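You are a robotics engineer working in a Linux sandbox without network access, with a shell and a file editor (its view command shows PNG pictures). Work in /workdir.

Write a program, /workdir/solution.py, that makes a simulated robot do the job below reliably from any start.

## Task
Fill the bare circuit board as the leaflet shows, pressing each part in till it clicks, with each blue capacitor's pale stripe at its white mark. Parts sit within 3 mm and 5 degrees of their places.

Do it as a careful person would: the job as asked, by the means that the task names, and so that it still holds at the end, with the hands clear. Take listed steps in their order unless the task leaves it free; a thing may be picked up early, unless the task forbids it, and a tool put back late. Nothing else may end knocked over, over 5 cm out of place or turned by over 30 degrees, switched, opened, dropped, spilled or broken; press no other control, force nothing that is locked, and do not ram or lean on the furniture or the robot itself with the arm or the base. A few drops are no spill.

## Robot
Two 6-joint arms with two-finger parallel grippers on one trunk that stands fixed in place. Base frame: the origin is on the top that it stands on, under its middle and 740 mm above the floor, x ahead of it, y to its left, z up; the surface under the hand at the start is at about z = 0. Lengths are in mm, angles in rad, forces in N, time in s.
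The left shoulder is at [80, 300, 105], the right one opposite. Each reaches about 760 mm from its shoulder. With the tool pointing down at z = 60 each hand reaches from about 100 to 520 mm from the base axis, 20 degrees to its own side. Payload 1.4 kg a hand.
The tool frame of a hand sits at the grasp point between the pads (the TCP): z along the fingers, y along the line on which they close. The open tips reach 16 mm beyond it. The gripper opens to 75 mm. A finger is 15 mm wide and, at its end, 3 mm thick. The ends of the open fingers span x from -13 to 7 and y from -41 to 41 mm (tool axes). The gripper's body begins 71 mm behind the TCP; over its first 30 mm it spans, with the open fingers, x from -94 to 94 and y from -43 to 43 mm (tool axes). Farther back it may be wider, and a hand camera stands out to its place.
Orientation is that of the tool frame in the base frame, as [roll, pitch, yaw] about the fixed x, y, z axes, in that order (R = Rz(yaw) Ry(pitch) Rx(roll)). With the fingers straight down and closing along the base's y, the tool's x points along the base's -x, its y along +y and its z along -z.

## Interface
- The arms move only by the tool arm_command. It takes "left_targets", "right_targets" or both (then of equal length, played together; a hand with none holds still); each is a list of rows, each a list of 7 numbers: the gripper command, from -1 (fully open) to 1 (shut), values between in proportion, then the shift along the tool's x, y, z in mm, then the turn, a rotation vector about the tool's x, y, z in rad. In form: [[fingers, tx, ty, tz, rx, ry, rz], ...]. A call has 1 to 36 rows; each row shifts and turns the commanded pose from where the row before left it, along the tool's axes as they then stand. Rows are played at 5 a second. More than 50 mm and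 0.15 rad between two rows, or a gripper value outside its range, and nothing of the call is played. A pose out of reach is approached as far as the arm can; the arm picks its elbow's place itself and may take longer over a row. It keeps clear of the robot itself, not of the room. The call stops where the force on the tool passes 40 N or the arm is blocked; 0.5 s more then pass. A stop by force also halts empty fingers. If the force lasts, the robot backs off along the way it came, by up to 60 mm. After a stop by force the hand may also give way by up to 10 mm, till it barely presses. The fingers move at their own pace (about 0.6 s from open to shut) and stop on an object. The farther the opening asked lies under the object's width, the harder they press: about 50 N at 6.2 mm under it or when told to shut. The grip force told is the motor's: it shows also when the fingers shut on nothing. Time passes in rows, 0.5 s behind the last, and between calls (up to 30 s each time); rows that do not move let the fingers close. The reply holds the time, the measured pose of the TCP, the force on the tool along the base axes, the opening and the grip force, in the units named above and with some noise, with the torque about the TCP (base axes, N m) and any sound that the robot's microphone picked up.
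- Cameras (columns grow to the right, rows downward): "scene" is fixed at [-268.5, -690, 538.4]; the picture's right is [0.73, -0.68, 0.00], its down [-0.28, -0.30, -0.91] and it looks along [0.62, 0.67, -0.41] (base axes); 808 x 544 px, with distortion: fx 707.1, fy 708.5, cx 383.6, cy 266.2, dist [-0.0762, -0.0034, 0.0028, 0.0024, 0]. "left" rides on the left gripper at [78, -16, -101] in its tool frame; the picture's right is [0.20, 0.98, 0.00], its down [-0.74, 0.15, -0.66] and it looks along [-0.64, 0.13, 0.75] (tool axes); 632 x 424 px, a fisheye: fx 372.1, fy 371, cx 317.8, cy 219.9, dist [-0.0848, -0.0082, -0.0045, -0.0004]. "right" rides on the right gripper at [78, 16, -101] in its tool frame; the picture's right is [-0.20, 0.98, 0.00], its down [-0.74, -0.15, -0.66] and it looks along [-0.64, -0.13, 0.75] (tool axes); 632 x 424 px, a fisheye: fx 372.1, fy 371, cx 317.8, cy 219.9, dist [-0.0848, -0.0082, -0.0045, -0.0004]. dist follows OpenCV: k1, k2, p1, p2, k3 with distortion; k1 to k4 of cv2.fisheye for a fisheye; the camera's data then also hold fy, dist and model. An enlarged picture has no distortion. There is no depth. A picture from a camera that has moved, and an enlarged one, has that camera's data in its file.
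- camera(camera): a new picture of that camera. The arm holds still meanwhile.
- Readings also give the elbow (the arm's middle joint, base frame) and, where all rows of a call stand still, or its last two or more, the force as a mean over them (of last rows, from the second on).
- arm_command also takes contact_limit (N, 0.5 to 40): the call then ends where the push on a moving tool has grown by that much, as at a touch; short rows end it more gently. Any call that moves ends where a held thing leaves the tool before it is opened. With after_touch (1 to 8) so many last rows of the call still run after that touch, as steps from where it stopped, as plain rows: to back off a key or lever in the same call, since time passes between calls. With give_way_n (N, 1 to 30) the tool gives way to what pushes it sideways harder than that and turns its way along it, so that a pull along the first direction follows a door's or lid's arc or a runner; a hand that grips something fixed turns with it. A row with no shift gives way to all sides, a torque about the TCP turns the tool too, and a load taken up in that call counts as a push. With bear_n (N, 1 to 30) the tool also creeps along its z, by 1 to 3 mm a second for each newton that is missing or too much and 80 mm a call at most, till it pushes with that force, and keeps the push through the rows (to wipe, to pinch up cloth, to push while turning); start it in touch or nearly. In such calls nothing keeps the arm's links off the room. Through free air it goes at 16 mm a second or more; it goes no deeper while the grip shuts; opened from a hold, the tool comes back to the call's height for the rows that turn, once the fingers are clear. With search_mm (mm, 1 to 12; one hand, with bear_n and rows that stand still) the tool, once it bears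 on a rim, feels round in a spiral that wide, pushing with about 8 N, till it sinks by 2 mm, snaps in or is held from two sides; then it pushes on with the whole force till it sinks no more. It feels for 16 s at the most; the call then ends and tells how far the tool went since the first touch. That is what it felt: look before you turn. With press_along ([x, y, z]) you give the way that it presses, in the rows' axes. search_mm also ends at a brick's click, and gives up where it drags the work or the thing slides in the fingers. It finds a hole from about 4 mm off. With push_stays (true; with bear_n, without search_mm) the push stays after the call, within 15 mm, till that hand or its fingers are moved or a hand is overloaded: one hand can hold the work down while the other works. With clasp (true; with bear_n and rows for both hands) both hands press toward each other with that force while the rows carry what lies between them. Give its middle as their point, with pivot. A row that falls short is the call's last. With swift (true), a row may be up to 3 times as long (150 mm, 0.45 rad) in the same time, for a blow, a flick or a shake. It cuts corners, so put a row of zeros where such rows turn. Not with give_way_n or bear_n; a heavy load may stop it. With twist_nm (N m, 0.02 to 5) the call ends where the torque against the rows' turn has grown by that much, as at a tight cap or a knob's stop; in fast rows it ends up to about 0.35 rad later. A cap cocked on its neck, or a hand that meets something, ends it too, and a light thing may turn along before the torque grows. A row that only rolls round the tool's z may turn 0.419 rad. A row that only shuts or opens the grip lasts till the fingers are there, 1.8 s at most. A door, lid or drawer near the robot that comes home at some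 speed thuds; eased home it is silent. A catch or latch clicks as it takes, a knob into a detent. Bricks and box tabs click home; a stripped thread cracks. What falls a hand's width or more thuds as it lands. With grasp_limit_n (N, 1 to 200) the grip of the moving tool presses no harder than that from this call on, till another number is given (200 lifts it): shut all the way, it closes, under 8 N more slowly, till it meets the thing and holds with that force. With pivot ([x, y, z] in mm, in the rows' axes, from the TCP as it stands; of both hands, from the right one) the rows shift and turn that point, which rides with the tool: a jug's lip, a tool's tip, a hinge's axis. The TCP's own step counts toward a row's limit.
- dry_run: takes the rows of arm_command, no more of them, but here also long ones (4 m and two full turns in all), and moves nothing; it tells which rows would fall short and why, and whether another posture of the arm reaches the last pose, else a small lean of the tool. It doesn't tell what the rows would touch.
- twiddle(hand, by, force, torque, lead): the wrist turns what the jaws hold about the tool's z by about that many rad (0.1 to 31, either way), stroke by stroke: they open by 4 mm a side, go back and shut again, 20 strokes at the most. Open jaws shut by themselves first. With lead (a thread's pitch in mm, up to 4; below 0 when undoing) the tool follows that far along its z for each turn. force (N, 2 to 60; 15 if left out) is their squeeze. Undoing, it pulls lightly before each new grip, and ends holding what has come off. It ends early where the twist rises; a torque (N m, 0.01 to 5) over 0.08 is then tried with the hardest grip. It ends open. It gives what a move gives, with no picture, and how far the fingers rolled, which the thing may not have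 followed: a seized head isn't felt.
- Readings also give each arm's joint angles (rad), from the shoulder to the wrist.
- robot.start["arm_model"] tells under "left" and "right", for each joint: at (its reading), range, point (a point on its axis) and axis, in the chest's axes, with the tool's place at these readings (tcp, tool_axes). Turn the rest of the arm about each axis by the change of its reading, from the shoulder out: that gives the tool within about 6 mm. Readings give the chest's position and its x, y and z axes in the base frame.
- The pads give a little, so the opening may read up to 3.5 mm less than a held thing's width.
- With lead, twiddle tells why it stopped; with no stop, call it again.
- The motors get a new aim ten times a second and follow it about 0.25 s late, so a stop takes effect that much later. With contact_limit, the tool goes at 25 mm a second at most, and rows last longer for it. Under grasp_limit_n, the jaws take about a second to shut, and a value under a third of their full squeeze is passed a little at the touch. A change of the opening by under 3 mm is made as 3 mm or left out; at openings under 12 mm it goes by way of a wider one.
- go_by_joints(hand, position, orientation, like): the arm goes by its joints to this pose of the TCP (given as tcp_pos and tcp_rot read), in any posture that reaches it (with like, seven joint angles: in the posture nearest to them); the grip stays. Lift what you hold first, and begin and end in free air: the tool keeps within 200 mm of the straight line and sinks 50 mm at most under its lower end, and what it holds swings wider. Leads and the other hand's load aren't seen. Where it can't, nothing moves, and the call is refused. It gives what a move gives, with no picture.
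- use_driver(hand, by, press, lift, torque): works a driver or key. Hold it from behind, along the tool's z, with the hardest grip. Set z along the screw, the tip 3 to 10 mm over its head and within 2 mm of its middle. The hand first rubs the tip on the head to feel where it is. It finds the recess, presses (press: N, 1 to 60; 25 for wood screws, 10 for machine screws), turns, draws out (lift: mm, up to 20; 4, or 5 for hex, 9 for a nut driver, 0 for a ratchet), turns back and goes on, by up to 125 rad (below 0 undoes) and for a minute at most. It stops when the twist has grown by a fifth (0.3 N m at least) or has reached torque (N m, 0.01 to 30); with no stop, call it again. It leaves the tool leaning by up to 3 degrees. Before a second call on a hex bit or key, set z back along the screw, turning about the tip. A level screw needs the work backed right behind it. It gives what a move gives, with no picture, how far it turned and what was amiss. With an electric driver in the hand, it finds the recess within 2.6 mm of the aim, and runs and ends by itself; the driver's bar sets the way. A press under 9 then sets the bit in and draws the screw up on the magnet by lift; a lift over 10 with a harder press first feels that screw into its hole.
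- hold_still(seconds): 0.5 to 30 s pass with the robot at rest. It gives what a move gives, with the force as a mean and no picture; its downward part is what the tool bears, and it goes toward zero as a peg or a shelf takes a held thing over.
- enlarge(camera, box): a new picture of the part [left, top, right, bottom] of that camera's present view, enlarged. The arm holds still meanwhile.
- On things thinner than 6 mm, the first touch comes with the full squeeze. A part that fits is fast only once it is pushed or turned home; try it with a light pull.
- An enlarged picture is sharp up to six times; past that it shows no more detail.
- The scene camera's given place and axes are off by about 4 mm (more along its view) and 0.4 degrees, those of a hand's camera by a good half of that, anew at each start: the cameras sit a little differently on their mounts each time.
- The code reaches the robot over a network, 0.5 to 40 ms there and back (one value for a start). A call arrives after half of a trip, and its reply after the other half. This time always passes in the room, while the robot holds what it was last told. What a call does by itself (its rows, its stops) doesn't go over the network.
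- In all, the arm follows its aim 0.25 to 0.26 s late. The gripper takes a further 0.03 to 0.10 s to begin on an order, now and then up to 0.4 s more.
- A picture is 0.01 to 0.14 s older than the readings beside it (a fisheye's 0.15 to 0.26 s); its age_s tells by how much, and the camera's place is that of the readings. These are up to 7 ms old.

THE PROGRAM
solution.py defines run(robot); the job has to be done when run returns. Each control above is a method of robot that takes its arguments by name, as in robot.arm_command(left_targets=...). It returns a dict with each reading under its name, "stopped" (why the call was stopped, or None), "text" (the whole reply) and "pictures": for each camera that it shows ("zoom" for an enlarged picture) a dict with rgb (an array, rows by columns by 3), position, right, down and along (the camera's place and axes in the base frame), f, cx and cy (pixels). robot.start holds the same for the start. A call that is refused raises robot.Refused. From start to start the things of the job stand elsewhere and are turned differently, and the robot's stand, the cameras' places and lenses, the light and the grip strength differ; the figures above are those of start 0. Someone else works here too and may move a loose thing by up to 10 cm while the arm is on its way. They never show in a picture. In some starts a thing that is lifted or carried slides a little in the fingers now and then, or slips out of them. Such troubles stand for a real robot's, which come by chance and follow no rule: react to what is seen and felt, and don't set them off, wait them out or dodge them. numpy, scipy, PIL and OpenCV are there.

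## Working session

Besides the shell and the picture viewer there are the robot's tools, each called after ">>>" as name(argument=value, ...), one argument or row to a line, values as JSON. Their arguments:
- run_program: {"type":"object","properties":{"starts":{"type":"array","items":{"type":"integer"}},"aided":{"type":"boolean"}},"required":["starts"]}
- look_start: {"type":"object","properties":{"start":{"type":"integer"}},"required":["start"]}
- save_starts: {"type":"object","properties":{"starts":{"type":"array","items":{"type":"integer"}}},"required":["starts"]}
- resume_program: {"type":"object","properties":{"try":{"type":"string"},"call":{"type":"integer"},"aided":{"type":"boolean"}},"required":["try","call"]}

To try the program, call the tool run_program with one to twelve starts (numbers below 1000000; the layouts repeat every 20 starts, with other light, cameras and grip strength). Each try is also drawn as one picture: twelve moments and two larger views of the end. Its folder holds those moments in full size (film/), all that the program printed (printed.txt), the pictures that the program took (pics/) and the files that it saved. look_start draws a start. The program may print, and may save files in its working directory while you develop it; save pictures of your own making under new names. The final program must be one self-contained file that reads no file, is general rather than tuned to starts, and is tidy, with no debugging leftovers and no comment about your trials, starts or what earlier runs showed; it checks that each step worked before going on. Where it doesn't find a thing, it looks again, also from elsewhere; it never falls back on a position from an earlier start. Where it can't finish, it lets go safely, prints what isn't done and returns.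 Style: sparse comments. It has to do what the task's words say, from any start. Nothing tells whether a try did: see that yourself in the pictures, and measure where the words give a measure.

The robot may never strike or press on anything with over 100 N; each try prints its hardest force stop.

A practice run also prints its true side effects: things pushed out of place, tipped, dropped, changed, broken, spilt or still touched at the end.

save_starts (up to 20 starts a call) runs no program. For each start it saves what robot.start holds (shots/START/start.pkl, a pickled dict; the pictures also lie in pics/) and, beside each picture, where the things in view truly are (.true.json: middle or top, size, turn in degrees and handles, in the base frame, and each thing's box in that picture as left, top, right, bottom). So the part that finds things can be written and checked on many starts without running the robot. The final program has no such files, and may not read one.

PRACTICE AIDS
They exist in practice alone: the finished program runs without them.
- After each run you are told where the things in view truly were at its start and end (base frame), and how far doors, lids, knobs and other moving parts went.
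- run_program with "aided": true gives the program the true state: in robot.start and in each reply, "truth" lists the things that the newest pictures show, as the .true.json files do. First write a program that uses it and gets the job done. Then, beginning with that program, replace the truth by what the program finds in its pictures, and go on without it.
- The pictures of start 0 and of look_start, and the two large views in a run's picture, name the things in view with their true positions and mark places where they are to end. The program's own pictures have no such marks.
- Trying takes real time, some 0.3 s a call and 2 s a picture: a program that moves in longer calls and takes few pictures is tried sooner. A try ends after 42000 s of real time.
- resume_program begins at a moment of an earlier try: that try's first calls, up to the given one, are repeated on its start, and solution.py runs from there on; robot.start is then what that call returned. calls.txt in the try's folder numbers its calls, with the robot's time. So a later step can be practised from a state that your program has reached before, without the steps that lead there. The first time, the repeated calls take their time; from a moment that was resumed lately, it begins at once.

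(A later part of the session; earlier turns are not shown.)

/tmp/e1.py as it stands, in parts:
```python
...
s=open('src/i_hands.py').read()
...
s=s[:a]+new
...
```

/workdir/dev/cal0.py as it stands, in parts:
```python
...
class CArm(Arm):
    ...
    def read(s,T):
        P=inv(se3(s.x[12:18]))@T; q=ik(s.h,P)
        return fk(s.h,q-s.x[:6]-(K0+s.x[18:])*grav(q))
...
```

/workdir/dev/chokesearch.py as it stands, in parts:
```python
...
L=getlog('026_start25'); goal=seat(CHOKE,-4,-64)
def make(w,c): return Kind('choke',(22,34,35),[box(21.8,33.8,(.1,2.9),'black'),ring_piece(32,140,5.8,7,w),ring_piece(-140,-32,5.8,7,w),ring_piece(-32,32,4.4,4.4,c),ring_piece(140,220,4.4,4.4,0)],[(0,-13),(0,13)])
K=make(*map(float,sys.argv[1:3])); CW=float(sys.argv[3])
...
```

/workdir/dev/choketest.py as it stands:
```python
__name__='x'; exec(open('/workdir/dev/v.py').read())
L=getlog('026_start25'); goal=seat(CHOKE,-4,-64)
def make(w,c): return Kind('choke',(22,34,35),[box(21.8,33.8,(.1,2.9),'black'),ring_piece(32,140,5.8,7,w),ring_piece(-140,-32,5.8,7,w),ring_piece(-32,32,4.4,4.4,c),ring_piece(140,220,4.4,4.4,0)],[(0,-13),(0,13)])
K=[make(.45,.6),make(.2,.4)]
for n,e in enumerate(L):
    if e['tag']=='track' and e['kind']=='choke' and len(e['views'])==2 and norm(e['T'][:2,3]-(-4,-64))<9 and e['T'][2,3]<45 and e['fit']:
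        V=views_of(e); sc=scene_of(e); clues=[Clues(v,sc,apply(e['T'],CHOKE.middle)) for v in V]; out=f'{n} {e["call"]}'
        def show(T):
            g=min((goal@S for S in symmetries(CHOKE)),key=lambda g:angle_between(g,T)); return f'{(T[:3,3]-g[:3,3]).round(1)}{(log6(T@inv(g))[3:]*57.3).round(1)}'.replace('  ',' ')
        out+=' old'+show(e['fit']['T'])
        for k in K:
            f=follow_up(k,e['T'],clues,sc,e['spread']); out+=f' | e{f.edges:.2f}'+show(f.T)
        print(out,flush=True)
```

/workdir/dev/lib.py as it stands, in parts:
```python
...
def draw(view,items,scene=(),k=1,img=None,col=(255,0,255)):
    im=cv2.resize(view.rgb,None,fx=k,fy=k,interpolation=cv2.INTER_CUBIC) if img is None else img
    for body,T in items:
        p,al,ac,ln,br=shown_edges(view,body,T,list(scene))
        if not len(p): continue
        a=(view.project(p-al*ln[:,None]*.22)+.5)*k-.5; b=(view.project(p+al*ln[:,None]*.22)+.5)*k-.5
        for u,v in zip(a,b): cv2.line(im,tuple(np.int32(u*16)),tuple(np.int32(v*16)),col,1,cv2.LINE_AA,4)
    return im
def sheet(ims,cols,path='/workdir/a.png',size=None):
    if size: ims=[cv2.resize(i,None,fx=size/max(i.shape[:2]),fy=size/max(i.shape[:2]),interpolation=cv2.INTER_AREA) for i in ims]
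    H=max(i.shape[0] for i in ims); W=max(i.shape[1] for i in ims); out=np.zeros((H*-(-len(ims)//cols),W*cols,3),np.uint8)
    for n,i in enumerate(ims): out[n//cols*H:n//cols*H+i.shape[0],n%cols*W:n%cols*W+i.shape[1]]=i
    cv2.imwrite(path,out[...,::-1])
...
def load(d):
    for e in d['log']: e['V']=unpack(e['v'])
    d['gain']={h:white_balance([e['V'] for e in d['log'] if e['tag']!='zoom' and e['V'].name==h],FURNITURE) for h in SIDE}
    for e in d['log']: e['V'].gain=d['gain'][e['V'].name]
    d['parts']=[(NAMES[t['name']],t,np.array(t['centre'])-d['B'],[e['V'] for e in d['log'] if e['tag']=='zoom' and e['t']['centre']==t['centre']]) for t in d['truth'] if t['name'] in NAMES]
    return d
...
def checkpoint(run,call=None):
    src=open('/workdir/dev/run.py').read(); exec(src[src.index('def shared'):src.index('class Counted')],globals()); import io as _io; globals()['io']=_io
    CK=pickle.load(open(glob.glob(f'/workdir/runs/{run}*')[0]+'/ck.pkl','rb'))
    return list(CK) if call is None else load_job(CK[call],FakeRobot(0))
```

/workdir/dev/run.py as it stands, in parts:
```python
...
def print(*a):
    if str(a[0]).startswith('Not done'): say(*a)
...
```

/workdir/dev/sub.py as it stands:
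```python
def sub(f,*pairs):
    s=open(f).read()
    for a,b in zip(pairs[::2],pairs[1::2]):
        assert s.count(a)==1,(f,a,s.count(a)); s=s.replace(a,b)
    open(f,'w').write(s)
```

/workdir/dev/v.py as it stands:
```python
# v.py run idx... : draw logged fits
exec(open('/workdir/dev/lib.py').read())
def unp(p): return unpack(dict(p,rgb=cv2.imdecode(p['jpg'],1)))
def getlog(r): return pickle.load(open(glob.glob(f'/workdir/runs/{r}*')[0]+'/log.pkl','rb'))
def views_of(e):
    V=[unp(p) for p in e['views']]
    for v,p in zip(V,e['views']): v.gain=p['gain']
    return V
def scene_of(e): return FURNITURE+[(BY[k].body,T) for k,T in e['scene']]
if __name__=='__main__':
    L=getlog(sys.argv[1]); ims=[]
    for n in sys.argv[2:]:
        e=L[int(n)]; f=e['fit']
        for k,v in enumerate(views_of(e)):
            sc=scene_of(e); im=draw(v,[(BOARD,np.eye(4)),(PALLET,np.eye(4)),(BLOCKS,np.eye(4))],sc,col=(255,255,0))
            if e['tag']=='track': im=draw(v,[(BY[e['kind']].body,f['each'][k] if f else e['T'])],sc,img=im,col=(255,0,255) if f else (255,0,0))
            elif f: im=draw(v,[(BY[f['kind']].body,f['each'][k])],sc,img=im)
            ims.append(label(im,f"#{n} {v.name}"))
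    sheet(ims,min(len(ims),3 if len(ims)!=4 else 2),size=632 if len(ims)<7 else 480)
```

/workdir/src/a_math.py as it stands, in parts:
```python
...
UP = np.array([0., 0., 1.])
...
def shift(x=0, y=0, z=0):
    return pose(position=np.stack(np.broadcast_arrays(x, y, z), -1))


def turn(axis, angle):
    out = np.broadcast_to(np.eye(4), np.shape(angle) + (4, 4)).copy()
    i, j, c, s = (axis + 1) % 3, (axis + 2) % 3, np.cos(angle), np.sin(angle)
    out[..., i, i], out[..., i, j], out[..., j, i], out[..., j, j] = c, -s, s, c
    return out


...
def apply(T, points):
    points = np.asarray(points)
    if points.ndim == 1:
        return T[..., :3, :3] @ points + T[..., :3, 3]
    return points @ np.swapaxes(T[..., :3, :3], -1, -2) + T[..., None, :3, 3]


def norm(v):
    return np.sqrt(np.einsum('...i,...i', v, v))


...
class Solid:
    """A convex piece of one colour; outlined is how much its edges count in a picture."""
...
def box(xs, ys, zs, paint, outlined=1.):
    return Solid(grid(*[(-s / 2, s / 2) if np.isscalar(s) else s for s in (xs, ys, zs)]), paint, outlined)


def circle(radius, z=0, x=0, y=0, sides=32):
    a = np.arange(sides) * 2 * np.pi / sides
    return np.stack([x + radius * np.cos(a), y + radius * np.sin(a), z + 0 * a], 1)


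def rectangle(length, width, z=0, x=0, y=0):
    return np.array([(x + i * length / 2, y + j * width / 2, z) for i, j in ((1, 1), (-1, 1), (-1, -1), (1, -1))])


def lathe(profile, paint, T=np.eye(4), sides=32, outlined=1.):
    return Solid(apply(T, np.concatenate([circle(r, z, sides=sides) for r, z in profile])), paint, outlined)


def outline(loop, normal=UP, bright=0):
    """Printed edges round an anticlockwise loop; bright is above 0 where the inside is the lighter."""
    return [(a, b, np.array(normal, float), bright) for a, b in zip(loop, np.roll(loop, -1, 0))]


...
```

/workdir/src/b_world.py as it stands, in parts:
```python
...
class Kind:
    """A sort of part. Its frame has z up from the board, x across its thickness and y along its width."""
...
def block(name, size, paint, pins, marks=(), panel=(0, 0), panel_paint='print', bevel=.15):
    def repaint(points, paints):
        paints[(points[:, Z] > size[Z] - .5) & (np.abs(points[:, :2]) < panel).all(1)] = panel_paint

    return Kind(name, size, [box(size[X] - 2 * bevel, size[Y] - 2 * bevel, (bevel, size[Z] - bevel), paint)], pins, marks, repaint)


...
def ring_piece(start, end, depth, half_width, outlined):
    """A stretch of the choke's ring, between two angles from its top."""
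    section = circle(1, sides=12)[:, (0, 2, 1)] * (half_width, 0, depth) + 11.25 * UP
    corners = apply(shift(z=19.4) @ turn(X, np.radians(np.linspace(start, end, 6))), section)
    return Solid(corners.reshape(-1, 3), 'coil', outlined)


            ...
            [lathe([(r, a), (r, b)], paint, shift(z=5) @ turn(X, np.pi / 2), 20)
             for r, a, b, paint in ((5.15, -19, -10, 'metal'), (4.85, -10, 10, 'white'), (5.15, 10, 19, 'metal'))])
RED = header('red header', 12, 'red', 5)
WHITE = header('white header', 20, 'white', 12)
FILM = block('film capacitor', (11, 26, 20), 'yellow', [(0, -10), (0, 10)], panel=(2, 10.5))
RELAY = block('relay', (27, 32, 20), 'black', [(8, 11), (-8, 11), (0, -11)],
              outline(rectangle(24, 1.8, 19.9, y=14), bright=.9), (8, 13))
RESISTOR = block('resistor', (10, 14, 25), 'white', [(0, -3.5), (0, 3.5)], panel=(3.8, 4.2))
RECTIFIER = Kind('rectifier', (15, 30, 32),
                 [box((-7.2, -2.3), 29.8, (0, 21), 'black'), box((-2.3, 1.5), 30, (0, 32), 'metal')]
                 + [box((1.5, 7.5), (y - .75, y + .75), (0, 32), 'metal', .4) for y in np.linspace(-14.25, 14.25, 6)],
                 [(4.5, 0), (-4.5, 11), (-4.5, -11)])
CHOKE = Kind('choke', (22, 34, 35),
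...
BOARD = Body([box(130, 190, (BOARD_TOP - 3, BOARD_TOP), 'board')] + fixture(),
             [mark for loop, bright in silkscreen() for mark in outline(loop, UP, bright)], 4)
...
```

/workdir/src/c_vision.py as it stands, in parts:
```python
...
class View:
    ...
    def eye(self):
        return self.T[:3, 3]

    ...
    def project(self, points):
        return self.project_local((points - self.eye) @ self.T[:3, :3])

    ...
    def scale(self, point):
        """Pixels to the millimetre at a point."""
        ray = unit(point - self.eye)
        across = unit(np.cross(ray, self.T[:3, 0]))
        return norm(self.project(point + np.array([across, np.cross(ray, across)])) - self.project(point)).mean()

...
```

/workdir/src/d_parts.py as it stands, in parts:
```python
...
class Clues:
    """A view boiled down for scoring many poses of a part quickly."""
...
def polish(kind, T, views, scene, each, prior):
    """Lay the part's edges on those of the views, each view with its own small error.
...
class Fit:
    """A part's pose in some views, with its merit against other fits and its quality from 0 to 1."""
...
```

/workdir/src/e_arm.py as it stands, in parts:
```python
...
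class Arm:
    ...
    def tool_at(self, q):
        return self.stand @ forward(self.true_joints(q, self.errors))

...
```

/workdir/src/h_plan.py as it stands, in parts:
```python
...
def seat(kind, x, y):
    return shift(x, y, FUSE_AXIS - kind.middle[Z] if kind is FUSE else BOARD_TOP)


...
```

```bash
cd /workdir && cat > dev/miss.py <<'EOF'
__name__='x'; exec(open('/workdir/dev/v.py').read())
r=sys.argv[1]; a,b=map(int,sys.argv[2:4]); M=pickle.load(open(glob.glob(f'/workdir/runs/{r}*')[0]+'/moves.pkl','rb')); cks=checkpoint(r)
job=checkpoint(r,max(c for c in cks if c<=a)); A={x.name:x for x in job.arms}
for c,n,qs,mot,F,who in M:
    if a<=c<=b:
        arm=A[n]; T=arm.tool_at(mot); print(c,n[0],who,T[:3,3].round(1),'z',T[:3,2].round(2),'y',T[:3,1].round(2),'lag',((mot-qs[-1])*1e3).round(),'F',F)
EOF
python dev/miss.py 026_start25 607 616;  python dev/miss.py 026_start25 799 808; python dev/v.py 026_start25 92 130 61
```

```text
607 l follow [-125.1  -32.6   73. ] z [ 0.18 -0.21 -0.96] y [ 0.74  0.67 -0.01] lag [  1. -11.  -4.  -0.  -1.  -2.] F [ 0.  -1.2  0.4]
609 l follow [-122.9  -34.8   51. ] z [ 0.17 -0.19 -0.97] y [ 0.74  0.68 -0.  ] lag [-1. -4. -6.  7. -4.  2.] F [-0.4  0.9  0.2]
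610 l follow [-119.8  -38.    37. ] z [ 0.17 -0.19 -0.97] y [ 0.74  0.68 -0.  ] lag [-3. -7. -3.  3. -1.  5.] F [-0.7 -0.9  0.9]
611 l settle [-119.7  -37.2   36.3] z [ 0.17 -0.19 -0.97] y [0.74 0.68 0.  ] lag [-4. -9.  7. -4. -0.  3.] F [-1.4  1.7  0.1]
612 l settle [-119.6  -38.4   36.2] z [ 0.17 -0.19 -0.97] y [ 0.74  0.68 -0.  ] lag [-6. -5. -1.  0. -0.  1.] F [-1.2  1.6 -1.1]
613 l settle [-117.8  -37.8   36.9] z [ 0.17 -0.19 -0.97] y [ 0.73  0.68 -0.  ] lag [ -4.   8. -16.  11.  -0.   2.] F [-0.8  1.2  0.1]
614 l settle [-120.2  -38.4   35.3] z [ 0.17 -0.19 -0.97] y [ 0.74  0.68 -0.  ] lag [ 1.  6. -7.  3. -2.  3.] F [0.2 0.6 0.1]
615 l settle [-119.9  -38.9   39.8] z [ 0.17 -0.19 -0.97] y [ 0.73  0.68 -0.  ] lag [  3.   5. -11.   7.  -1.   2.] F [ 0.6  2.4 -1. ]
616 l set_opening [-120.5  -39.1   39.9] z [ 0.17 -0.19 -0.97] y [ 0.74  0.68 -0.  ] lag [  1.   5. -11.   7.  -1.   0.] F [ 0.1 -0.7  0.2]
799 l follow [-121.    60.6   70. ] z [ 0.09 -0.03 -1.  ] y [ 0.2   0.98 -0.01] lag [ -3.  -0. -11.   9.   1.   3.] F [ 0.  -0.4  0.7]
801 l follow [-122.7   61.5   57.6] z [ 0.14 -0.03 -0.99] y [ 0.19  0.98 -0.  ] lag [ 1.  7. -8.  8. -7. -2.] F [ 1.3 -2.6  0.6]
802 l follow [-118.8   61.4   37.7] z [ 0.14 -0.03 -0.99] y [ 0.19  0.98 -0.  ] lag [ -2.  -4. -11.  12.  -6.   4.] F [ 0.  -0.5  0.2]
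803 l settle [-117.7   61.7   37.3] z [ 0.14 -0.03 -0.99] y [ 0.19  0.98 -0.  ] lag [ -2.  -2. -16.  16.  -9.  -0.] F [-0.2 -0.5  0.1]
804 l settle [-117.3   61.8   36.8] z [ 0.15 -0.03 -0.99] y [0.19 0.98 0.  ] lag [ -2.  -1. -18.  17.  -4.  -0.] F [0.6 0.2 0.4]
805 l settle [-119.1   62.3   33.8] z [ 0.14 -0.03 -0.99] y [ 0.2   0.98 -0.  ] lag [-3. -1. -7.  9.  0. -0.] F [0.3 0.2 0.4]
806 l settle [-119.5   62.8   35.6] z [ 0.14 -0.03 -0.99] y [0.2  0.98 0.  ] lag [-2. -1.  5. -0.  0. -0.] F [ 0.   1.  -0.3]
807 l settle [-118.1   60.1   38.7] z [ 0.14 -0.03 -0.99] y [ 0.2   0.98 -0.01] lag [-2. -0. -6. 10. -0. -0.] F [-1.5  1.4 -0.5]
808 l set_opening [-118.2   60.    38.8] z [ 0.14 -0.03 -0.99] y [ 0.2   0.98 -0.01] lag [-2. -0. -6. 10. -0. -0.] F [ 0.1  0.5 -1.1]
```

```bash
cd /workdir && cat runs/02[56]*/trace.txt | grep " settle" | awk '{split($3,a,"->"); print a[1],a[2],$5}' > /tmp/s.txt; python - <<'EOF'
import numpy as np
d=np.loadtxt('/tmp/s.txt'); print(len(d)); 
for k in range(3): print(np.percentile(d[:,k],[25,50,75,90,97,100]))
print(d[d[:,1]>1.2].tolist())
import pickle,glob
for f in sorted(glob.glob('/workdir/runs/02[56]*/moves.pkl')):
    M=pickle.load(open(f,'rb'))
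    for h in('left','right'):
        lag=np.array([m[3]-m[2][-1] for m in M if m[1]==h and m[-1] in('follow','settle')])*1e3
        if len(lag)>20: print(f[14:26],h,len(lag),'lo',np.percentile(lag,4,axis=0).round(),'hi',np.percentile(lag,96,axis=0).round())
EOF
```

```text
172
[ 0.9    1.5    2.1    3.09  11.387 15.8  ]
[ 0.5    0.6    0.9    1.9   12.296 20.9  ]
[1. 3. 5. 5. 5. 5.]
[[1.0, 1.3, 5.0], [1.4, 1.9, 5.0], [1.9, 3.8, 5.0], [2.8, 3.2, 5.0], [2.2, 2.9, 5.0], [0.7, 1.5, 5.0], [1.5, 1.4, 5.0], [1.4, 1.6, 5.0], [2.0, 1.6, 5.0], [2.3, 1.4, 5.0], [1.9, 2.1, 5.0], [2.0, 1.9, 5.0], [15.8, 16.6, 5.0], [13.3, 13.8, 5.0], [11.9, 12.4, 5.0], [9.7, 9.5, 5.0], [13.2, 13.5, 5.0], [11.2, 11.0, 5.0], [11.4, 11.6, 5.0], [9.3, 9.0, 5.0], [13.2, 15.6, 5.0], [11.3, 20.9, 5.0], [3.1, 3.0, 5.0], [3.0, 9.2, 5.0], [3.2, 1.6, 5.0], [1.1, 1.4, 5.0], [2.1, 1.9, 5.0], [1.5, 1.3, 5.0]]
025_start23/ left 143 lo [ -5. -10. -12.  -8.  -7.  -5.] hi [ 4. 10. 10.  9.  9. 11.]
025_start23/ right 157 lo [ -5. -11.  -6. -12.  -6. -10.] hi [ 4.  8. 14.  9.  8.  7.]
025_start41/ left 139 lo [ -4.  -7. -16. -26.  -6.  -6.] hi [ 5. 13.  7. 11.  8.  8.]
025_start41/ right 131 lo [ -4. -10.  -9.  -8.  -9.  -8.] hi [ 5.  8. 10. 12.  7.  7.]
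025_start44/ left 135 lo [ -5. -10.  -9. -11.  -7.  -8.] hi [ 7. 10. 14. 10.  8.  7.]
025_start44/ right 170 lo [ -5.  -9. -16.  -6.  -8. -10.] hi [ 7. 20. 10. 15.  8.  7.]
026_start25/ left 328 lo [ -8. -11. -16.  -5.  -7.  -6.] hi [ 3. 13.  7. 20. 10.  9.]
026_start25/ right 314 lo [ -6. -12.  -8. -12.  -5.  -7.] hi [ 4.  9. 15. 10. 13.  7.]
026_start46/ left 46 lo [ -5. -11.  -6.  -7.  -7. -10.] hi [ 3.  9. 10.  9.  6.  6.]
026_start46/ right 172 lo [ -10.  -15.  -25. -111.  -25.  -24.] hi [14. 43. 76.  5. 37.  8.]
026_start47/ left 168 lo [ -6. -15. -12. -18.  -8. -12.] hi [ 5. 11. 24. 14.  7.  5.]
026_start47/ right 196 lo [ -8. -13. -13. -17.  -6.  -6.] hi [ 5. 11. 18. 11. 11. 10.]
```

View /workdir/a.png

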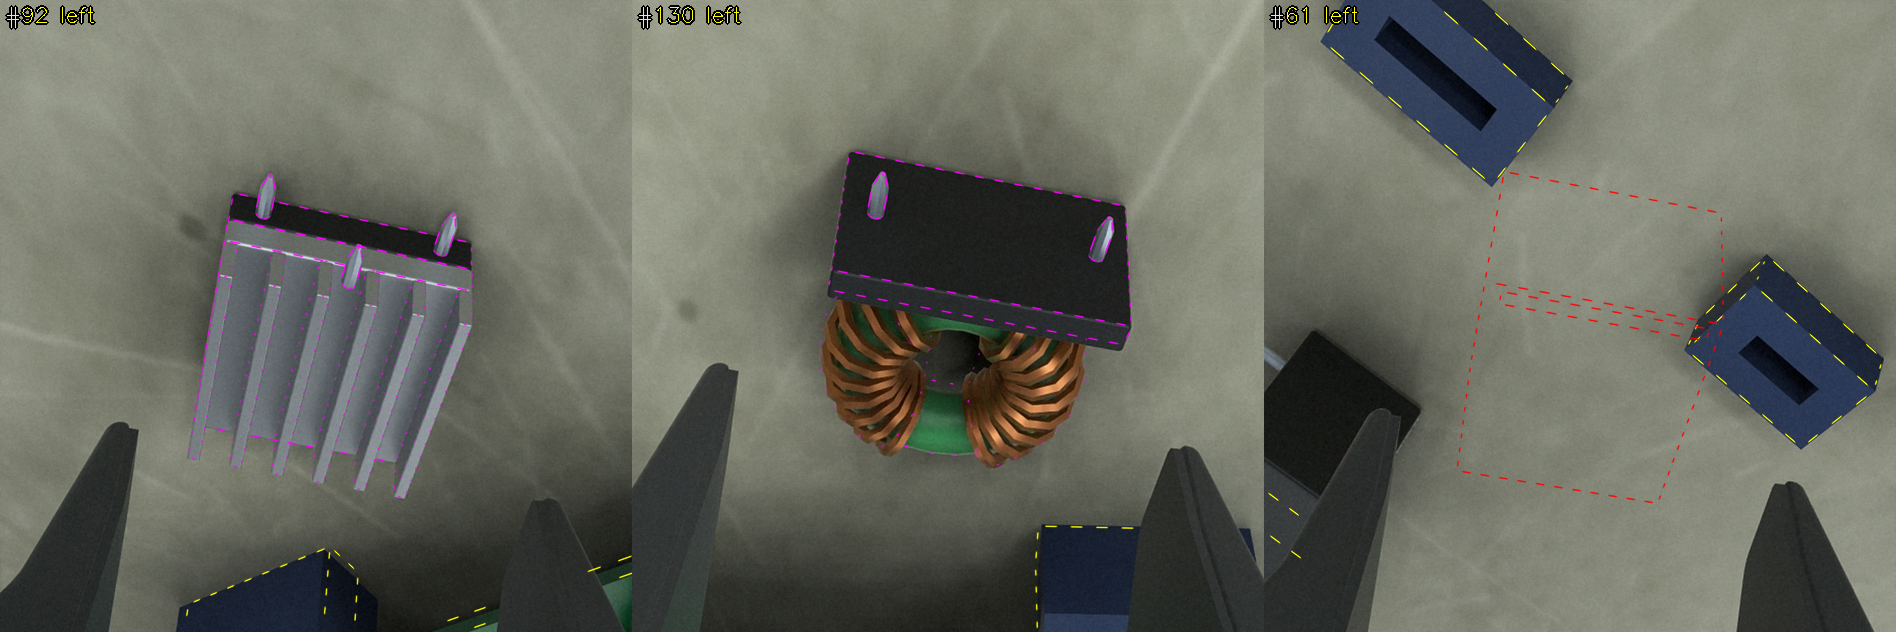

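```bash
cd /workdir && cat > dev/chokebase.py <<'EOF'
__name__='x'; exec(open('/workdir/dev/v.py').read())
def make(t,a=21.8,b=33.8): return Kind('choke',(22,34,35),[box(a,b,(.1,t),'black'),ring_piece(32,140,5.8,7,.2),ring_piece(-140,-32,5.8,7,.2),ring_piece(-32,32,4.4,4.4,.4),ring_piece(140,220,4.4,4.4,0)],[(0,-13),(0,13)])
E=[]
for r in ('026_start25','026_start47','026_start46','025_start44','025_start23','025_start41'):
    for n,e in enumerate(getlog(r)):
        if e['fit'] and (e.get('kind')=='choke' or e['fit'].get('kind')=='choke') and not (norm(e['fit']['T'][:2,3]-(-4,-64))<9 and e['fit']['T'][2,3]<60): E.append((r,n,e))
print([(r[-2:],n) for r,n,e in E]); E=[(views_of(e),scene_of(e),e['fit']) for r,n,e in E]
def score(K):
    out=[]
    for V,sc,f in E:
        T,each,agreed,length=polish(K,f['T'],V,sc,f['each'],None); out.append(agreed/length)
    return np.array(out)
for t in (2.5,2.9,3.3,3.6,3.9,4.3): s=score(make(t)); print(t,s.mean().round(3),s[:14].round(2))
for a,b in ((21.2,33.8),(22.4,33.8),(21.8,33.2),(21.8,34.4)): print(a,b,score(make(3.9,a,b)).mean().round(3))
EOF
python dev/chokebase.py
```

```text
[('25', 3), ('25', 103), ('25', 104), ('25', 105), ('25', 106), ('25', 110), ('25', 123), ('25', 127), ('25', 129), ('25', 130), ('25', 131), ('25', 132), ('25', 133), ('25', 134), ('25', 135), ('25', 156), ('47', 4), ('46', 4), ('44', 4), ('23', 3), ('41', 9)]
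2.5 0.462 [0.37 0.45 0.34 0.41 0.31 0.38 0.59 0.5  0.41 0.72 0.33 0.71 0.69 0.62]
2.9 0.473 [0.39 0.37 0.23 0.39 0.41 0.46 0.47 0.65 0.4  0.73 0.37 0.72 0.61 0.64]
3.3 0.565 [0.43 0.4  0.59 0.46 0.64 0.69 0.65 0.56 0.46 0.72 0.41 0.71 0.69 0.75]
3.6 0.627 [0.56 0.52 0.64 0.69 0.75 0.67 0.7  0.51 0.57 0.72 0.49 0.72 0.82 0.72]
3.9 0.663 [0.63 0.63 0.73 0.62 0.67 0.71 0.77 0.4  0.66 0.86 0.59 0.85 0.77 0.66]
4.3 0.554 [0.45 0.5  0.36 0.5  0.59 0.71 0.67 0.43 0.54 0.71 0.49 0.7  0.76 0.6 ]
21.2 33.8 0.646
22.4 33.8 0.606
21.8 33.2 0.62
21.8 34.4 0.616
```

```bash
cd /workdir && cat > dev/dims.py <<'EOF'
__name__='x'; exec(open('/workdir/dev/v.py').read())
def choke(a,b,z0,t,zc,R,d,w,dc,wc):
    def piece(start,end,depth,hw,o):
        section=circle(1,sides=12)[:,(0,2,1)]*(hw,0,depth)+R*UP
        return Solid(apply(shift(z=zc)@turn(X,np.radians(np.linspace(start,end,6))),section).reshape(-1,3),'coil',o)
    return Kind('choke',(22,34,35),[box(a,b,(z0,t),'black'),piece(32,140,d,w,.4),piece(-140,-32,d,w,.4),piece(-32,32,dc,wc,.6),piece(140,220,dc,wc,0)],[(0,-13),(0,13)])
def blk(k): return lambda a,b,z0,t: Kind(k.name,k.size,[box(a,b,(z0,t),'white')],k.pins,k.body.marks)
def rect(x0,x1,x2,x3,w0,w1,h0,h1,f): return Kind('rectifier',(15,30,32),[box((x0,x1),w0,(0,h0),'black'),box((x1,x2),w1,(0,h1),'metal')]+[box((x2,x3),(y-f,y+f),(0,h1),'metal',.4) for y in np.linspace(-w1/2+f,w1/2-f,6)],RECTIFIER.pins)
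def fuse(r0,r1,a,b): return Kind('fuse',(10.3,38,10),[lathe([(r,p),(r,q)],'metal',shift(z=5)@turn(X,np.pi/2),20) for r,p,q in((r0,-b,-a),(r1,-a,a),(r0,a,b))])
M={'choke':(choke,[21.8,33.8,.1,3.9,19.4,11.25,5.8,7,4.4,4.4]),'rectifier':(rect,[-7.2,-2.3,1.5,7.5,29.8,30,21,32,.75]),'fuse':(fuse,[5.15,4.85,10,19])}
for k in (RED,WHITE,FILM,RELAY,RESISTOR): s=k.bulk.solids[0]; M[k.name]=(blk(k),[s.high[0]*2,s.high[1]*2,s.low[2],s.high[2]])
LOGS=[e for r in ('026_start25','026_start47','025_start44','025_start23','025_start41') for e in getlog(r) if e['fit']]
for name in sys.argv[1:]:
    name=name.replace('_',' '); E=[e for e in LOGS if (e.get('kind') or e['fit'].get('kind'))==name and not ((np.abs(e['fit']['T'][:2,3])<(70,100)).all() and e['fit']['T'][2,3]<60)][:22]
    E=[(views_of(e),scene_of(e),e['fit']) for e in E]; make,p=M[name]; p=np.array(p,float)
    def score(p,keep=False):
        K=make(*p); out=[]
        for V,sc,f in E:
            T,each,agreed,length=polish(K,f['T'],V,sc,f['each'],None); out.append(agreed/length)
            if keep: f['T'],f['each']=T,each
        return np.mean(out)
    score(p,True); best=first=score(p)
    for step in (.4,.15):
        for i in range(len(p)):
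            for s in (step,-step):
                for _ in range(3):
                    q=p.copy(); q[i]+=s; v=score(q)
                    if v>best+.002: best,p=v,q
                    else: break
    print(name,len(E),f'{first:.3f}->{best:.3f}',p,p-M[name][1],flush=True)
EOF
python dev/dims.py choke fuse red_header > /tmp/a.txt & python dev/dims.py rectifier relay resistor film_capacitor white_header > /tmp/b.txt; wait; cat /tmp/a.txt /tmp/b.txt
```

```text
choke 20 0.621->0.631 [21.65 33.65  0.1   3.9  19.4  11.1   5.8   7.    4.4   4.4 ] [-0.15 -0.15  0.    0.    0.   -0.15  0.    0.    0.    0.  ]
rectifier 19 nan->nan [-7.2  -2.3   1.5   7.5  29.8  30.   21.   32.    0.75] [0. 0. 0. 0. 0. 0. 0. 0. 0.]
relay 12 0.637->0.707 [26.3  31.7   0.7  20.25] [-0.4   0.    0.55  0.4 ]
resistor 22 0.655->0.664 [ 9.7  13.85  0.15 24.85] [0.   0.15 0.   0.  ]
film capacitor 22 0.744->0.750 [10.7  25.85  0.15 19.85] [0.   0.15 0.   0.  ]
white header 22 0.790->0.794 [10.   20.   -0.15 13.  ] [ 0.    0.   -0.15  0.  ]/workdir/dev/dims.py:19: RuntimeWarning: invalid value encountered in scalar divide
  T,each,agreed,length=polish(K,f['T'],V,sc,f['each'],None); out.append(agreed/length)
```

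```bash
cd /workdir && cat /tmp/a.txt /tmp/b.txt; grep -n "^CHOKE" -A3 src/b_world.py; sed -i 's|out.append(agreed/length)|out.append(agreed/(length+10))|' dev/dims.py; (timeout 500 python dev/dims.py fuse red_header > /tmp/a2.txt 2>&1 &  timeout 500 python dev/dims.py rectifier > /tmp/b2.txt 2>&1; wait); cat /tmp/a2.txt /tmp/b2.txt
```

```text
choke 20 0.621->0.631 [21.65 33.65  0.1   3.9  19.4  11.1   5.8   7.    4.4   4.4 ] [-0.15 -0.15  0.    0.    0.   -0.15  0.    0.    0.    0.  ]
rectifier 19 nan->nan [-7.2  -2.3   1.5   7.5  29.8  30.   21.   32.    0.75] [0. 0. 0. 0. 0. 0. 0. 0. 0.]
relay 12 0.637->0.707 [26.3  31.7   0.7  20.25] [-0.4   0.    0.55  0.4 ]
resistor 22 0.655->0.664 [ 9.7  13.85  0.15 24.85] [0.   0.15 0.   0.  ]
film capacitor 22 0.744->0.750 [10.7  25.85  0.15 19.85] [0.   0.15 0.   0.  ]
white header 22 0.790->0.794 [10.   20.   -0.15 13.  ] [ 0.    0.   -0.15  0.  ]
73:CHOKE = Kind('choke', (22, 34, 35),
74-             [box(21.8, 33.8, (.1, 2.9), 'black'), ring_piece(32, 140, 5.8, 7, .22), ring_piece(-140, -32, 5.8, 7, .22),
75-              ring_piece(-32, 32, 4.4, 4.4, .4), ring_piece(140, 220, 4.4, 4.4, 0)], [(0, -13), (0, 13)])
76-CAPACITOR = Kind('capacitor', (32, 32, 50), [lathe([(16, .1), (16, 48.7), (15.6, 49.6), (14.7, 50)], 'blue')], [(-5, 0), (5, 0)],
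fuse 22 0.405->0.509 [ 5.15  5.   10.1  18.85] [ 0.    0.15  0.1  -0.15]
red header 22 0.796->0.796 [10. 12.  0. 13.] [0. 0. 0. 0.]
rectifier 19 0.555->0.587 [-7.2  -2.3   1.25  7.5  29.95 30.15 21.15 32.    0.75] [ 0.    0.   -0.25  0.    0.15  0.15  0.15  0.    0.  ]
```

```bash
cd /workdir && cat > dev/relayview.py <<'EOF'
__name__='x'; exec(open('/workdir/dev/v.py').read())
ims=[]
for r in ('026_start25','026_start47'):
  for n,e in enumerate(getlog(r)):
    if e['fit'] and e.get('kind')=='relay' and len(ims)<6 and n%2==0:
        v=views_of(e)[-1]; T=e['fit']['each'][-1]; c=v.project(apply(T,RELAY.middle*.7)).astype(int); h=int(27*v.scale(T[:3,3]))
        raw=cv2.resize(v.rgb,None,fx=2,fy=2,interpolation=cv2.INTER_CUBIC); raw=np.uint8(255*(raw/255)**.55)
        ims.append(draw(v,[(RELAY.body,T)],scene_of(e),2,raw)[max(2*c[1]-2*h,0):2*c[1]+2*h,max(2*c[0]-2*h,0):2*c[0]+2*h])
sheet(ims,3,size=600)
EOF
python dev/relayview.py
```

```text
(no output)
```

View /workdir/a.png

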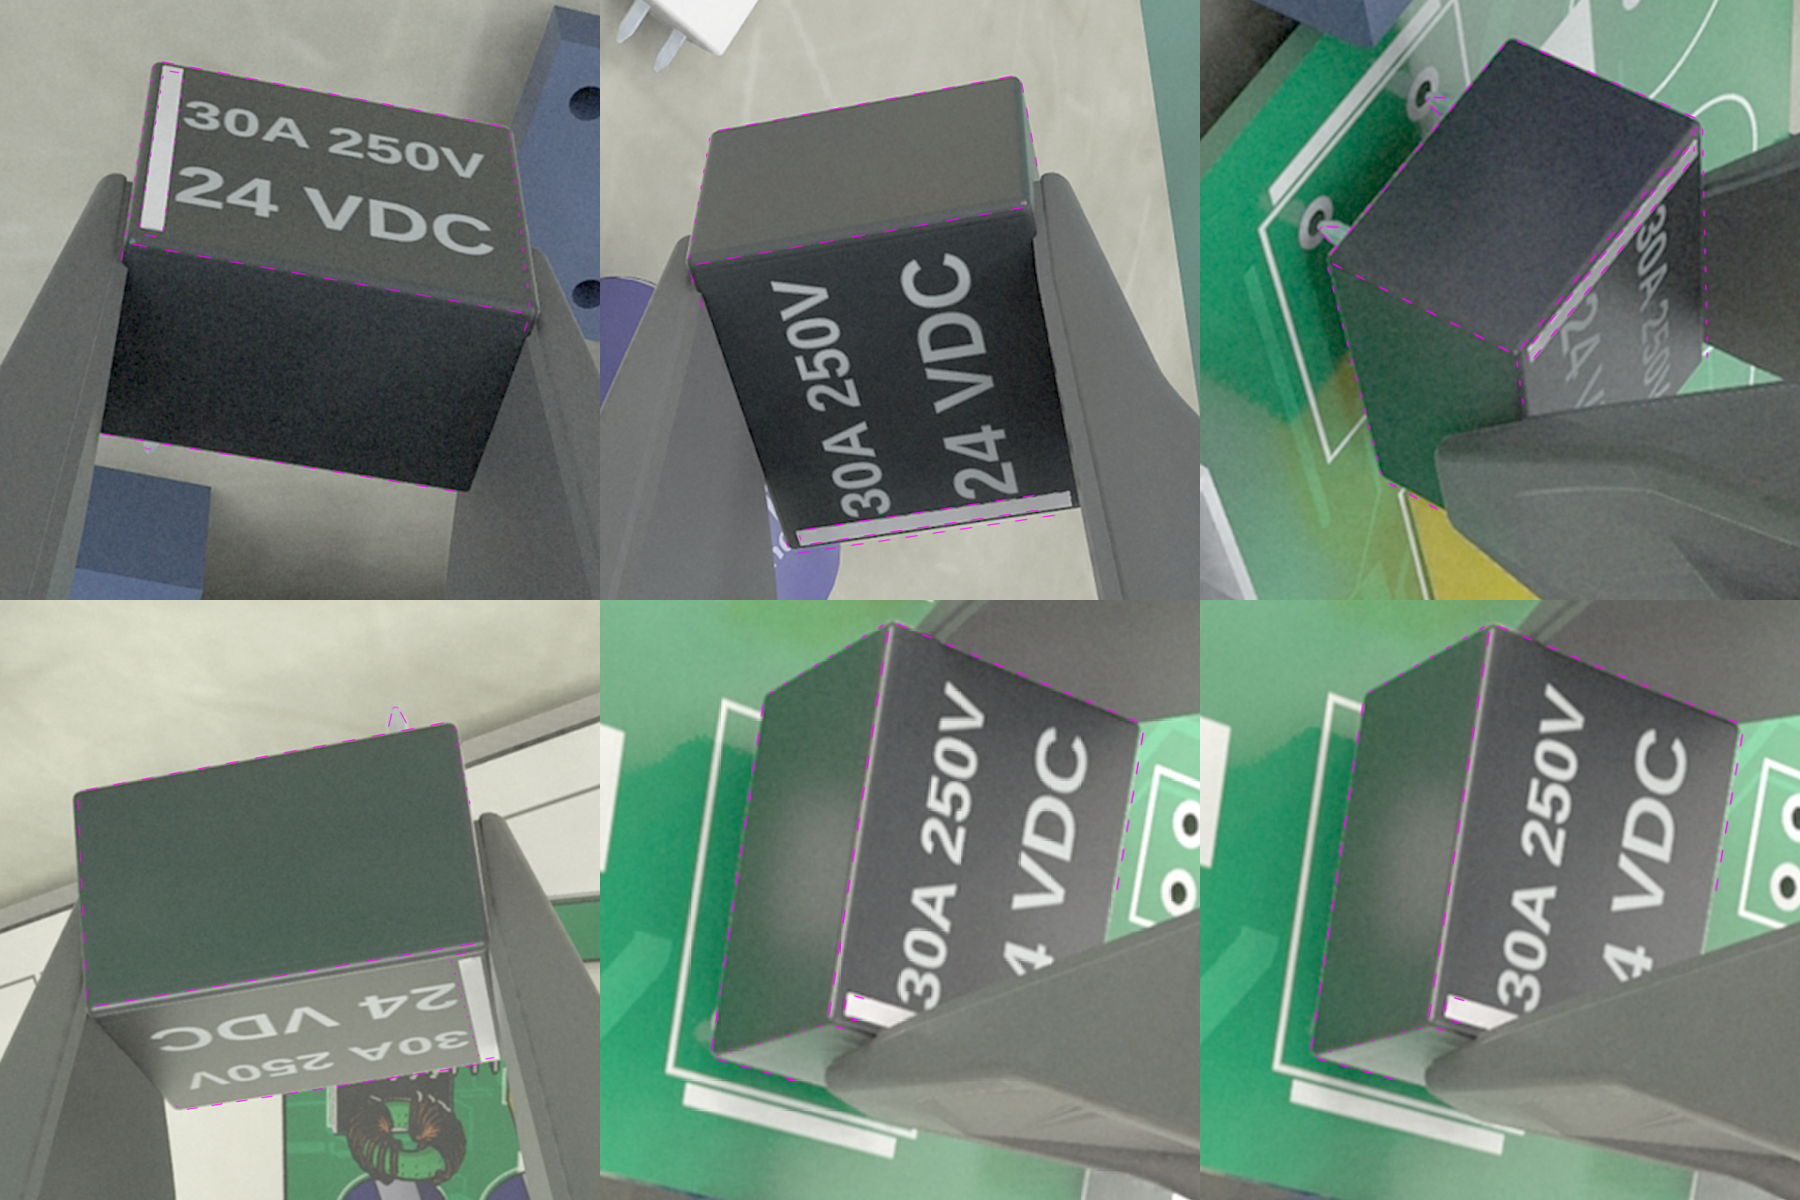

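```bash
cd /workdir && python - <<'EOF'
exec(open('dev/sub.py').read())
sub('dev/dims.py',"LOGS=[","M['relay']=(lambda b,y,z,l,w: block('relay',(27,32,20),'black',RELAY.pins,outline(rectangle(l,w,z,y=y),bright=w/2),(8,13),bevel=b),[.3,14,20,24,1.8])\nLOGS=[")
EOF
timeout 400 python dev/dims.py relay; python - <<'EOF'
import os; os.chdir('/workdir')
exec(open('dev/sub.py').read())
sub('src/b_world.py',"[box(21.8, 33.8, (.1, 2.9), 'black'), ring_piece(32, 140, 5.8, 7, .22), ring_piece(-140, -32, 5.8, 7, .22),","[box(21.7, 33.7, (.1, 3.9), 'black'), ring_piece(32, 140, 5.8, 7, .25), ring_piece(-140, -32, 5.8, 7, .25),","+ 11.25 * UP","+ 11.15 * UP",
"((5.15, -19, -10, 'metal'), (4.85, -10, 10, 'white'), (5.15, 10, 19, 'metal'))","((5.15, -18.9, -10, 'metal'), (5, -10, 10, 'white'), (5.15, 10, 18.9, 'metal'))",
"(-2.3, 1.5), 30,","(-2.3, 1.3), 30,","box((1.5, 7.5)","box((1.3, 7.5)")
s=open('dev/choketest.py').read()
s=s.replace("K=[make(.45,.6),make(.2,.4)]","K=[CHOKE]").replace("out+=' old'+show(e['fit']['T'])","pass")
open('dev/choketest.py','w').write(s)
EOF
python dev/choketest.py | paste - -
```

```text
relay 12 0.680->0.699 [ 0.3  14.15 20.   24.    1.8 ] [0.   0.15 0.   0.   0.  ]
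109 719 | e0.52[1.4 0.8 5.5][-0.1 0.5 -0.2]	113 732 | e0.49[0.2 0.2 2.3][-0.2 0.  0.9]
114 736 | e0.52[ 1.  2.2 -2.3][ 0.4 -0.1 0.6]	115 740 | e0.53[2.4 0.1 5.1][-1.1 -0.4 0.3]
116 743 | e0.51[-1. -2.9 5.6][-1.9 -1. -0.8]	117 746 | e0.59[0.2 0.9 5.6][-0.5 -1.4 -0.7]
118 749 | e0.59[0.7 1.8 5.8][-1.5 0.6 0. ]	119 752 | e0.43[-0.3 -1.1 0.9][-0.8 1.2 0.9]
120 756 | e0.52[ 0.3 0.6 -0.4][-0.5 0.8 0.5]	121 760 | e0.56[ 0. -0.2 1.9][-2.8 -0.4 -0.3]
122 763 | e0.62[0.4 1.7 5.6][-1.3 0.2 -0. ]	126 776 | e0.47[-0. -0.  0.6][-2.4 -0.8 -0.2]
138 859 | e0.53[-1.3 4.2 7.5][3. 0.7 0.7]	139 862 | e0.55[-0.1 -1.2 2.1][-2.2 0.  0.3]
140 866 | e0.46[-0.3 -1.7 1.4][-3.1 -0. -0. ]	141 870 | e0.46[-0.2 -0.6 0.5][-4.5 2.2 1. ]
142 873 | e0.45[-0.1 -0.3 1.4][-1.4 1.  0.7]	143 877 | e0.47[-0.2 -0.6 -0.6][-3.  0.8 0.8]
144 886 | e0.42[-0.4 -1.6 1.9][-3.7 0.7 -0.1]	145 890 | e0.49[ 0.1 -0.5 -0.2][-1.3 -0.4 -0.5]
146 899 | e0.59[0.3 0.8 6.8][5.5 0.4 0.3]	147 903 | e0.60[0.3 0.8 6.8][5.7 0.2 0.2]
148 907 | e0.40[-0.2 -0.6 1.4][-0.9 0.8 0.3]	149 911 | e0.51[-0.3 -0.7 -0.1][-1.4 0.9 0.4]
150 920 | e0.55[-0.9 -0.1 8.5][-3.1 -0.4 -0.6]	151 923 | e0.46[-0.3 -2.4 0.9][-6.  0.9 0.3]
152 927 | e0.49[-0.3 -0.8 -0.1][-1.9 0.7 0.9]	153 936 | e0.54[-0.1 -1.7 9.4][-1.  0.  0.2]
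154 939 | e0.41[-0.4 -3.4 3.4][-3.  0.5 -0.8]	155 942 | e0.41[-0.4 -2.9 3.1][-2.5 1. -0.3]
159 955 | e0.62[-0.9 4.2 8.1][8.8 1.2 1.6]	160 958 | e0.58[-0.4 -0.6 2.4][-2. -0.3 -0.5]
161 962 | e0.50[-0.5 -1.7 1.1][-5.2 -0.3 -0.6]	
```

```bash
cd /workdir && python - <<'EOF'
exec(open('dev/sub.py').read())
sub('src/b_world.py',"outline(rectangle(24, 1.8, 19.9, y=14), bright=.9), (8, 13))","outline(rectangle(24, 1.8, 20, y=14.15), bright=.9), (8, 13), bevel=.3)")
sub('dev/chokesearch.py',"box(21.8,33.8,(.1,2.9)","box(21.7,33.7,(.1,3.9)")
EOF
(python dev/chokesearch.py .25 .4 0 > /tmp/a.txt;python dev/chokesearch.py 0 0 0 > /tmp/c.txt ) & (python dev/chokesearch.py .45 .6 0 > /tmp/b.txt; python dev/chokesearch.py .25 .4 .1 > /tmp/d.txt); wait; paste /tmp/a.txt /tmp/c.txt /tmp/b.txt /tmp/d.txt
```

```text
113 e0.59 [ 0.1 -1.1] z[3.8 2.1]	113 e0.68 [ 0.1 -1.2] z[3.9 2.2]	113 e0.58 [ 0.1 -1.6] z[4.3 2.1]	113 e0.59 [ 0.1 -1.1] z[3.8 2.1]
119 e0.53 [-1. -2.5] z[-0.1 -0.4]	119 e0.63 [-0.6 -0.4] z[1.7 1.1]	119 e0.46 [-0.7 -1.7] z[0.6 0. ]	119 e0.46 [-0.6 2.1] z[-1. 1.]
121 e0.56 [ 0. -0.5] z[2.6 1.3]	121 e0.65 [ 0.1 -0.5] z[2.4 1. ]	121 e0.55 [ 0.1 -0.9] z[2.8 0.9]	121 e0.56 [ 0. -0.5] z[2.6 1.3]
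139 e0.55 [-0.1 -1.4] z[2.6 1.7]	139 e0.64 [ 0.9 -3.9] z[ 0.9 -6.8]	139 e0.55 [-0.1 -1.4] z[2.6 1.6]	139 e0.55 [-0.1 -1.4] z[2.6 1.7]
140 e0.47 [-0.1 1.3] z[1.8 2.2]	140 e0.64 [-0.2 -2.3] z[ 1.2 -2.1]	140 e0.44 [-0.2 0.6] z[0.1 1.4]	140 e0.47 [-0.1 1.3] z[1.8 2.2]
141 e0.46 [-0.8 -0.2] z[ 0.7 -0.6]	141 e0.54 [-0.8 -0.9] z[1.9 0.7]	141 e0.46 [-0.1 -0.8] z[ 1.4 -0.3]	141 e0.46 [-0.8 -0.2] z[ 0.7 -0.6]
142 e0.60 [-0.1 -1. ] z[3.1 3.6]	142 e0.64 [-0.1 -1. ] z[3.1 3.6]	142 e0.61 [-0.1 -1. ] z[3.1 3.6]	142 e0.60 [-0.1 -1. ] z[3.1 3.6]
143 e0.51 [-0.2 -1.3] z[ 0.5 -1.3]	143 e0.56 [-0.2 -1.1] z[-0.2 -2.4]	143 e0.49 [-0.4 -2.1] z[ 1.1 -1.3]	143 e0.43 [-0.3 1.9] z[-0.8 2.6]
144 e0.46 [-0.5 -0.8] z[1.6 0.9]	144 e0.51 [-0.5 0.9] z[0.3 1.4]	144 e0.44 [-0.5 0.5] z[0.3 0.2]	144 e0.46 [-0.5 -0.8] z[1.6 0.9]
145 e0.52 [-0.3 -1.1] z[-0.2 -2.1]	145 e0.52 [-0.  0.5] z[0.4 2.8]	145 e0.50 [-0.4 -2.3] z[ 1.7 -0. ]	145 e0.52 [-0.3 -1.1] z[-0.2 -2.1]
148 e0.62 [-0.1 -1.1] z[3.1 4.2]	148 e0.67 [-0.2 -1.1] z[3.1 4.2]	148 e0.62 [-0.1 -1.1] z[3.1 4.2]	148 e0.62 [-0.1 -1.1] z[3.1 4.2]
149 e0.51 [-0.4 -0.8] z[ 0.2 -0.5]	149 e0.54 [ 0.2 -0.5] z[ 0. -0.2]	149 e0.49 [-0.4 -0.8] z[ 0.2 -0.4]	149 e0.51 [-0.4 -0.8] z[ 0.2 -0.5]
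151 e0.48 [-0.4 -3.6] z[ 2.1 -2.5]	151 e0.53 [ 0.3 -2.9] z[-0.6 -1.1]	151 e0.49 [-0.5 -4.1] z[ 2.5 -2.6]	151 e0.41 [-0.5 -1.4] z[ 0.1 -0.4]
152 e0.50 [-0.3 -0.9] z[ 0.2 -0.6]	152 e0.56 [-0.3 -1.3] z[-0.1 -2.5]	152 e0.50 [-0.3 -0.9] z[ 0.3 -0.6]	152 e0.50 [-0.2 -0.9] z[-0.3 -2. ]
160 e0.59 [-0.3 -0.9] z[3. 1.8]	160 e0.67 [-0.5 -0.8] z[2.8 1.9]	160 e0.57 [-0.3 -0.9] z[2.9 1.9]	160 e0.59 [-0.3 -0.9] z[3. 1.8]
161 e0.51 [-0.5 -2.8] z[ 2.5 -0.4]	161 e0.67 [-0.4 -5. ] z[ 4.2 -1.4]	161 e0.53 [-0.5 -4.5] z[ 4.1 -0.6]	161 e0.51 [-0.5 -2.8] z[ 2.5 -0.4]
115 e0.62 [ 2.3 -0.8] z[6.4 5.2]	115 e0.69 [ 2.2 -0.8] z[6.5 5.5]	115 e0.59 [ 2.3 -0.8] z[6.4 5.2]	115 e0.62 [ 2.3 -0.8] z[6.4 5.2]
116 e0.54 [-0.9 -3.7] z[6.6 5.1]	116 e0.60 [-0.4 -5.1] z[ 5.4 -0. ]	116 e0.52 [-0.9 -3.7] z[6.7 5. ]	116 e0.54 [-0.9 -3.7] z[6.6 5.1]
117 e0.57 [0.3 0. ] z[6.6 5.5]	117 e0.65 [0.4 1.2] z[5.5 5.6]	117 e0.54 [0.3 0.9] z[5.7 5.4]	117 e0.58 [0.3 1.2] z[5.5 5.9]
118 e0.64 [0.6 1.7] z[6.1 5.2]	118 e0.69 [0.6 1.7] z[6.1 5.3]	118 e0.61 [0.6 1.7] z[6.1 5.4]	118 e0.63 [0.6 1.7] z[6.1 5.4]
122 e0.62 [0.4 1.5] z[6. 5.3]	122 e0.68 [0.4 1.5] z[5.9 5.3]	122 e0.60 [0.4 1.5] z[5.9 5.3]	122 e0.62 [0.4 1.5] z[6. 5.3]
146 e0.59 [0.2 1.4] z[5.5 8.1]	146 e0.68 [0.3 1.4] z[5.5 8.1]	146 e0.55 [0.4 2. ] z[4.9 8.2]	146 e0.59 [0.2 1.4] z[5.5 8.1]
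147 e0.60 [0.3 1.4] z[5.5 8.1]	147 e0.65 [0.3 1.4] z[5.5 8.1]	147 e0.57 [0.2 1.3] z[5.6 8.1]	147 e0.60 [0.3 1.4] z[5.5 8.1]
[1.2  1.61] [1.11 1.08]	[1.46 2.33] [1.25 1.02]	[1.3  1.67] [1.27 0.99]	[1.2  1.49] [1.11 1.08]
```

```bash
cd /workdir && cat dev/seatbias.py | head -30; cat > dev/chokeview.py <<'EOF'
__name__='x'; exec(open('/workdir/dev/v.py').read())
L=getlog('026_start25'); ims=[]; goal=seat(CHOKE,-4,-64)
for n,S in ((148,shift(-.1,-1.25,3.65)@goal@turn(X,.042)),):
    e=L[n]; V=views_of(e); sc=scene_of(e); clues=[Clues(v,sc,apply(e['T'],CHOKE.middle)) for v in V]
    f=Fit(CHOKE,S,clues,sc,False,0,(S,e['spread']/9)); print(f.T[:3,3],f.edges,[o[:3,3] for o in f.each])
    for k,v in enumerate(V):
        c=v.project(apply(f.each[k],CHOKE.middle*.2)).astype(int); h=int(24*v.scale(f.T[:3,3]))
        def crop(im): return im[max(3*c[1]-3*h,0):3*c[1]+3*h,max(3*c[0]-3*h,0):3*c[0]+3*h]
        raw=cv2.resize(v.rgb,None,fx=3,fy=3,interpolation=cv2.INTER_CUBIC); raw=np.uint8(255*(raw/255)**.6)
        ims+=[crop(draw(v,[(BOARD,np.eye(4))],sc+[(CHOKE.body,f.T)],3,draw(v,[(CHOKE.body,f.each[k])],sc,3,raw.copy()),(255,255,0)))]
sheet(ims,2,size=850)
EOF
python dev/chokeview.py
```

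```text
exec(open('/workdir/dev/v.py').read().split("if __name__")[0])
res={}
for r in sys.argv[1:]:
    L=getlog(r)
    for n,e in enumerate(L):
        if e['tag']!='track' or len(e['views'])<2 or n%2: continue
        V=None
        for k,T in e['scene']:
            kind=BY[k]
            if not any(kind is p[0] and norm(T[:3,3]-seat(*p)[:3,3])<.1 for p in LEAFLET): continue
            V=V or views_of(e); c=apply(T,kind.middle)
            if not all(v.holds(v.project(apply(T,kind.bulk.corners))).mean()>.9 for v in V): continue
            sc=[(b,U) for b,U in scene_of(e) if U is not T]+[(BY[e['kind']].body,e['fit']['T'] if e['fit'] else e['T'])]
            P,each,ag,ln=polish(kind,T,V,sc,[T]*2,(T,sureness(np.eye(4),(2,2,2),.05)))
            if ag>.35*ln and ln>100: res.setdefault(k,[]).append(np.r_[twist_at(c,P@inv(T))*np.repeat([1,57.3],3),ag/ln])
for k,v in res.items(): print(k,len(v),np.median(v,0),np.std(v,0))
[ -4.14 -65.33  37.63] 0.606382244652623 [array([ -4.17, -65.32,  37.62]), array([ -4.11, -65.33,  37.63])]
```

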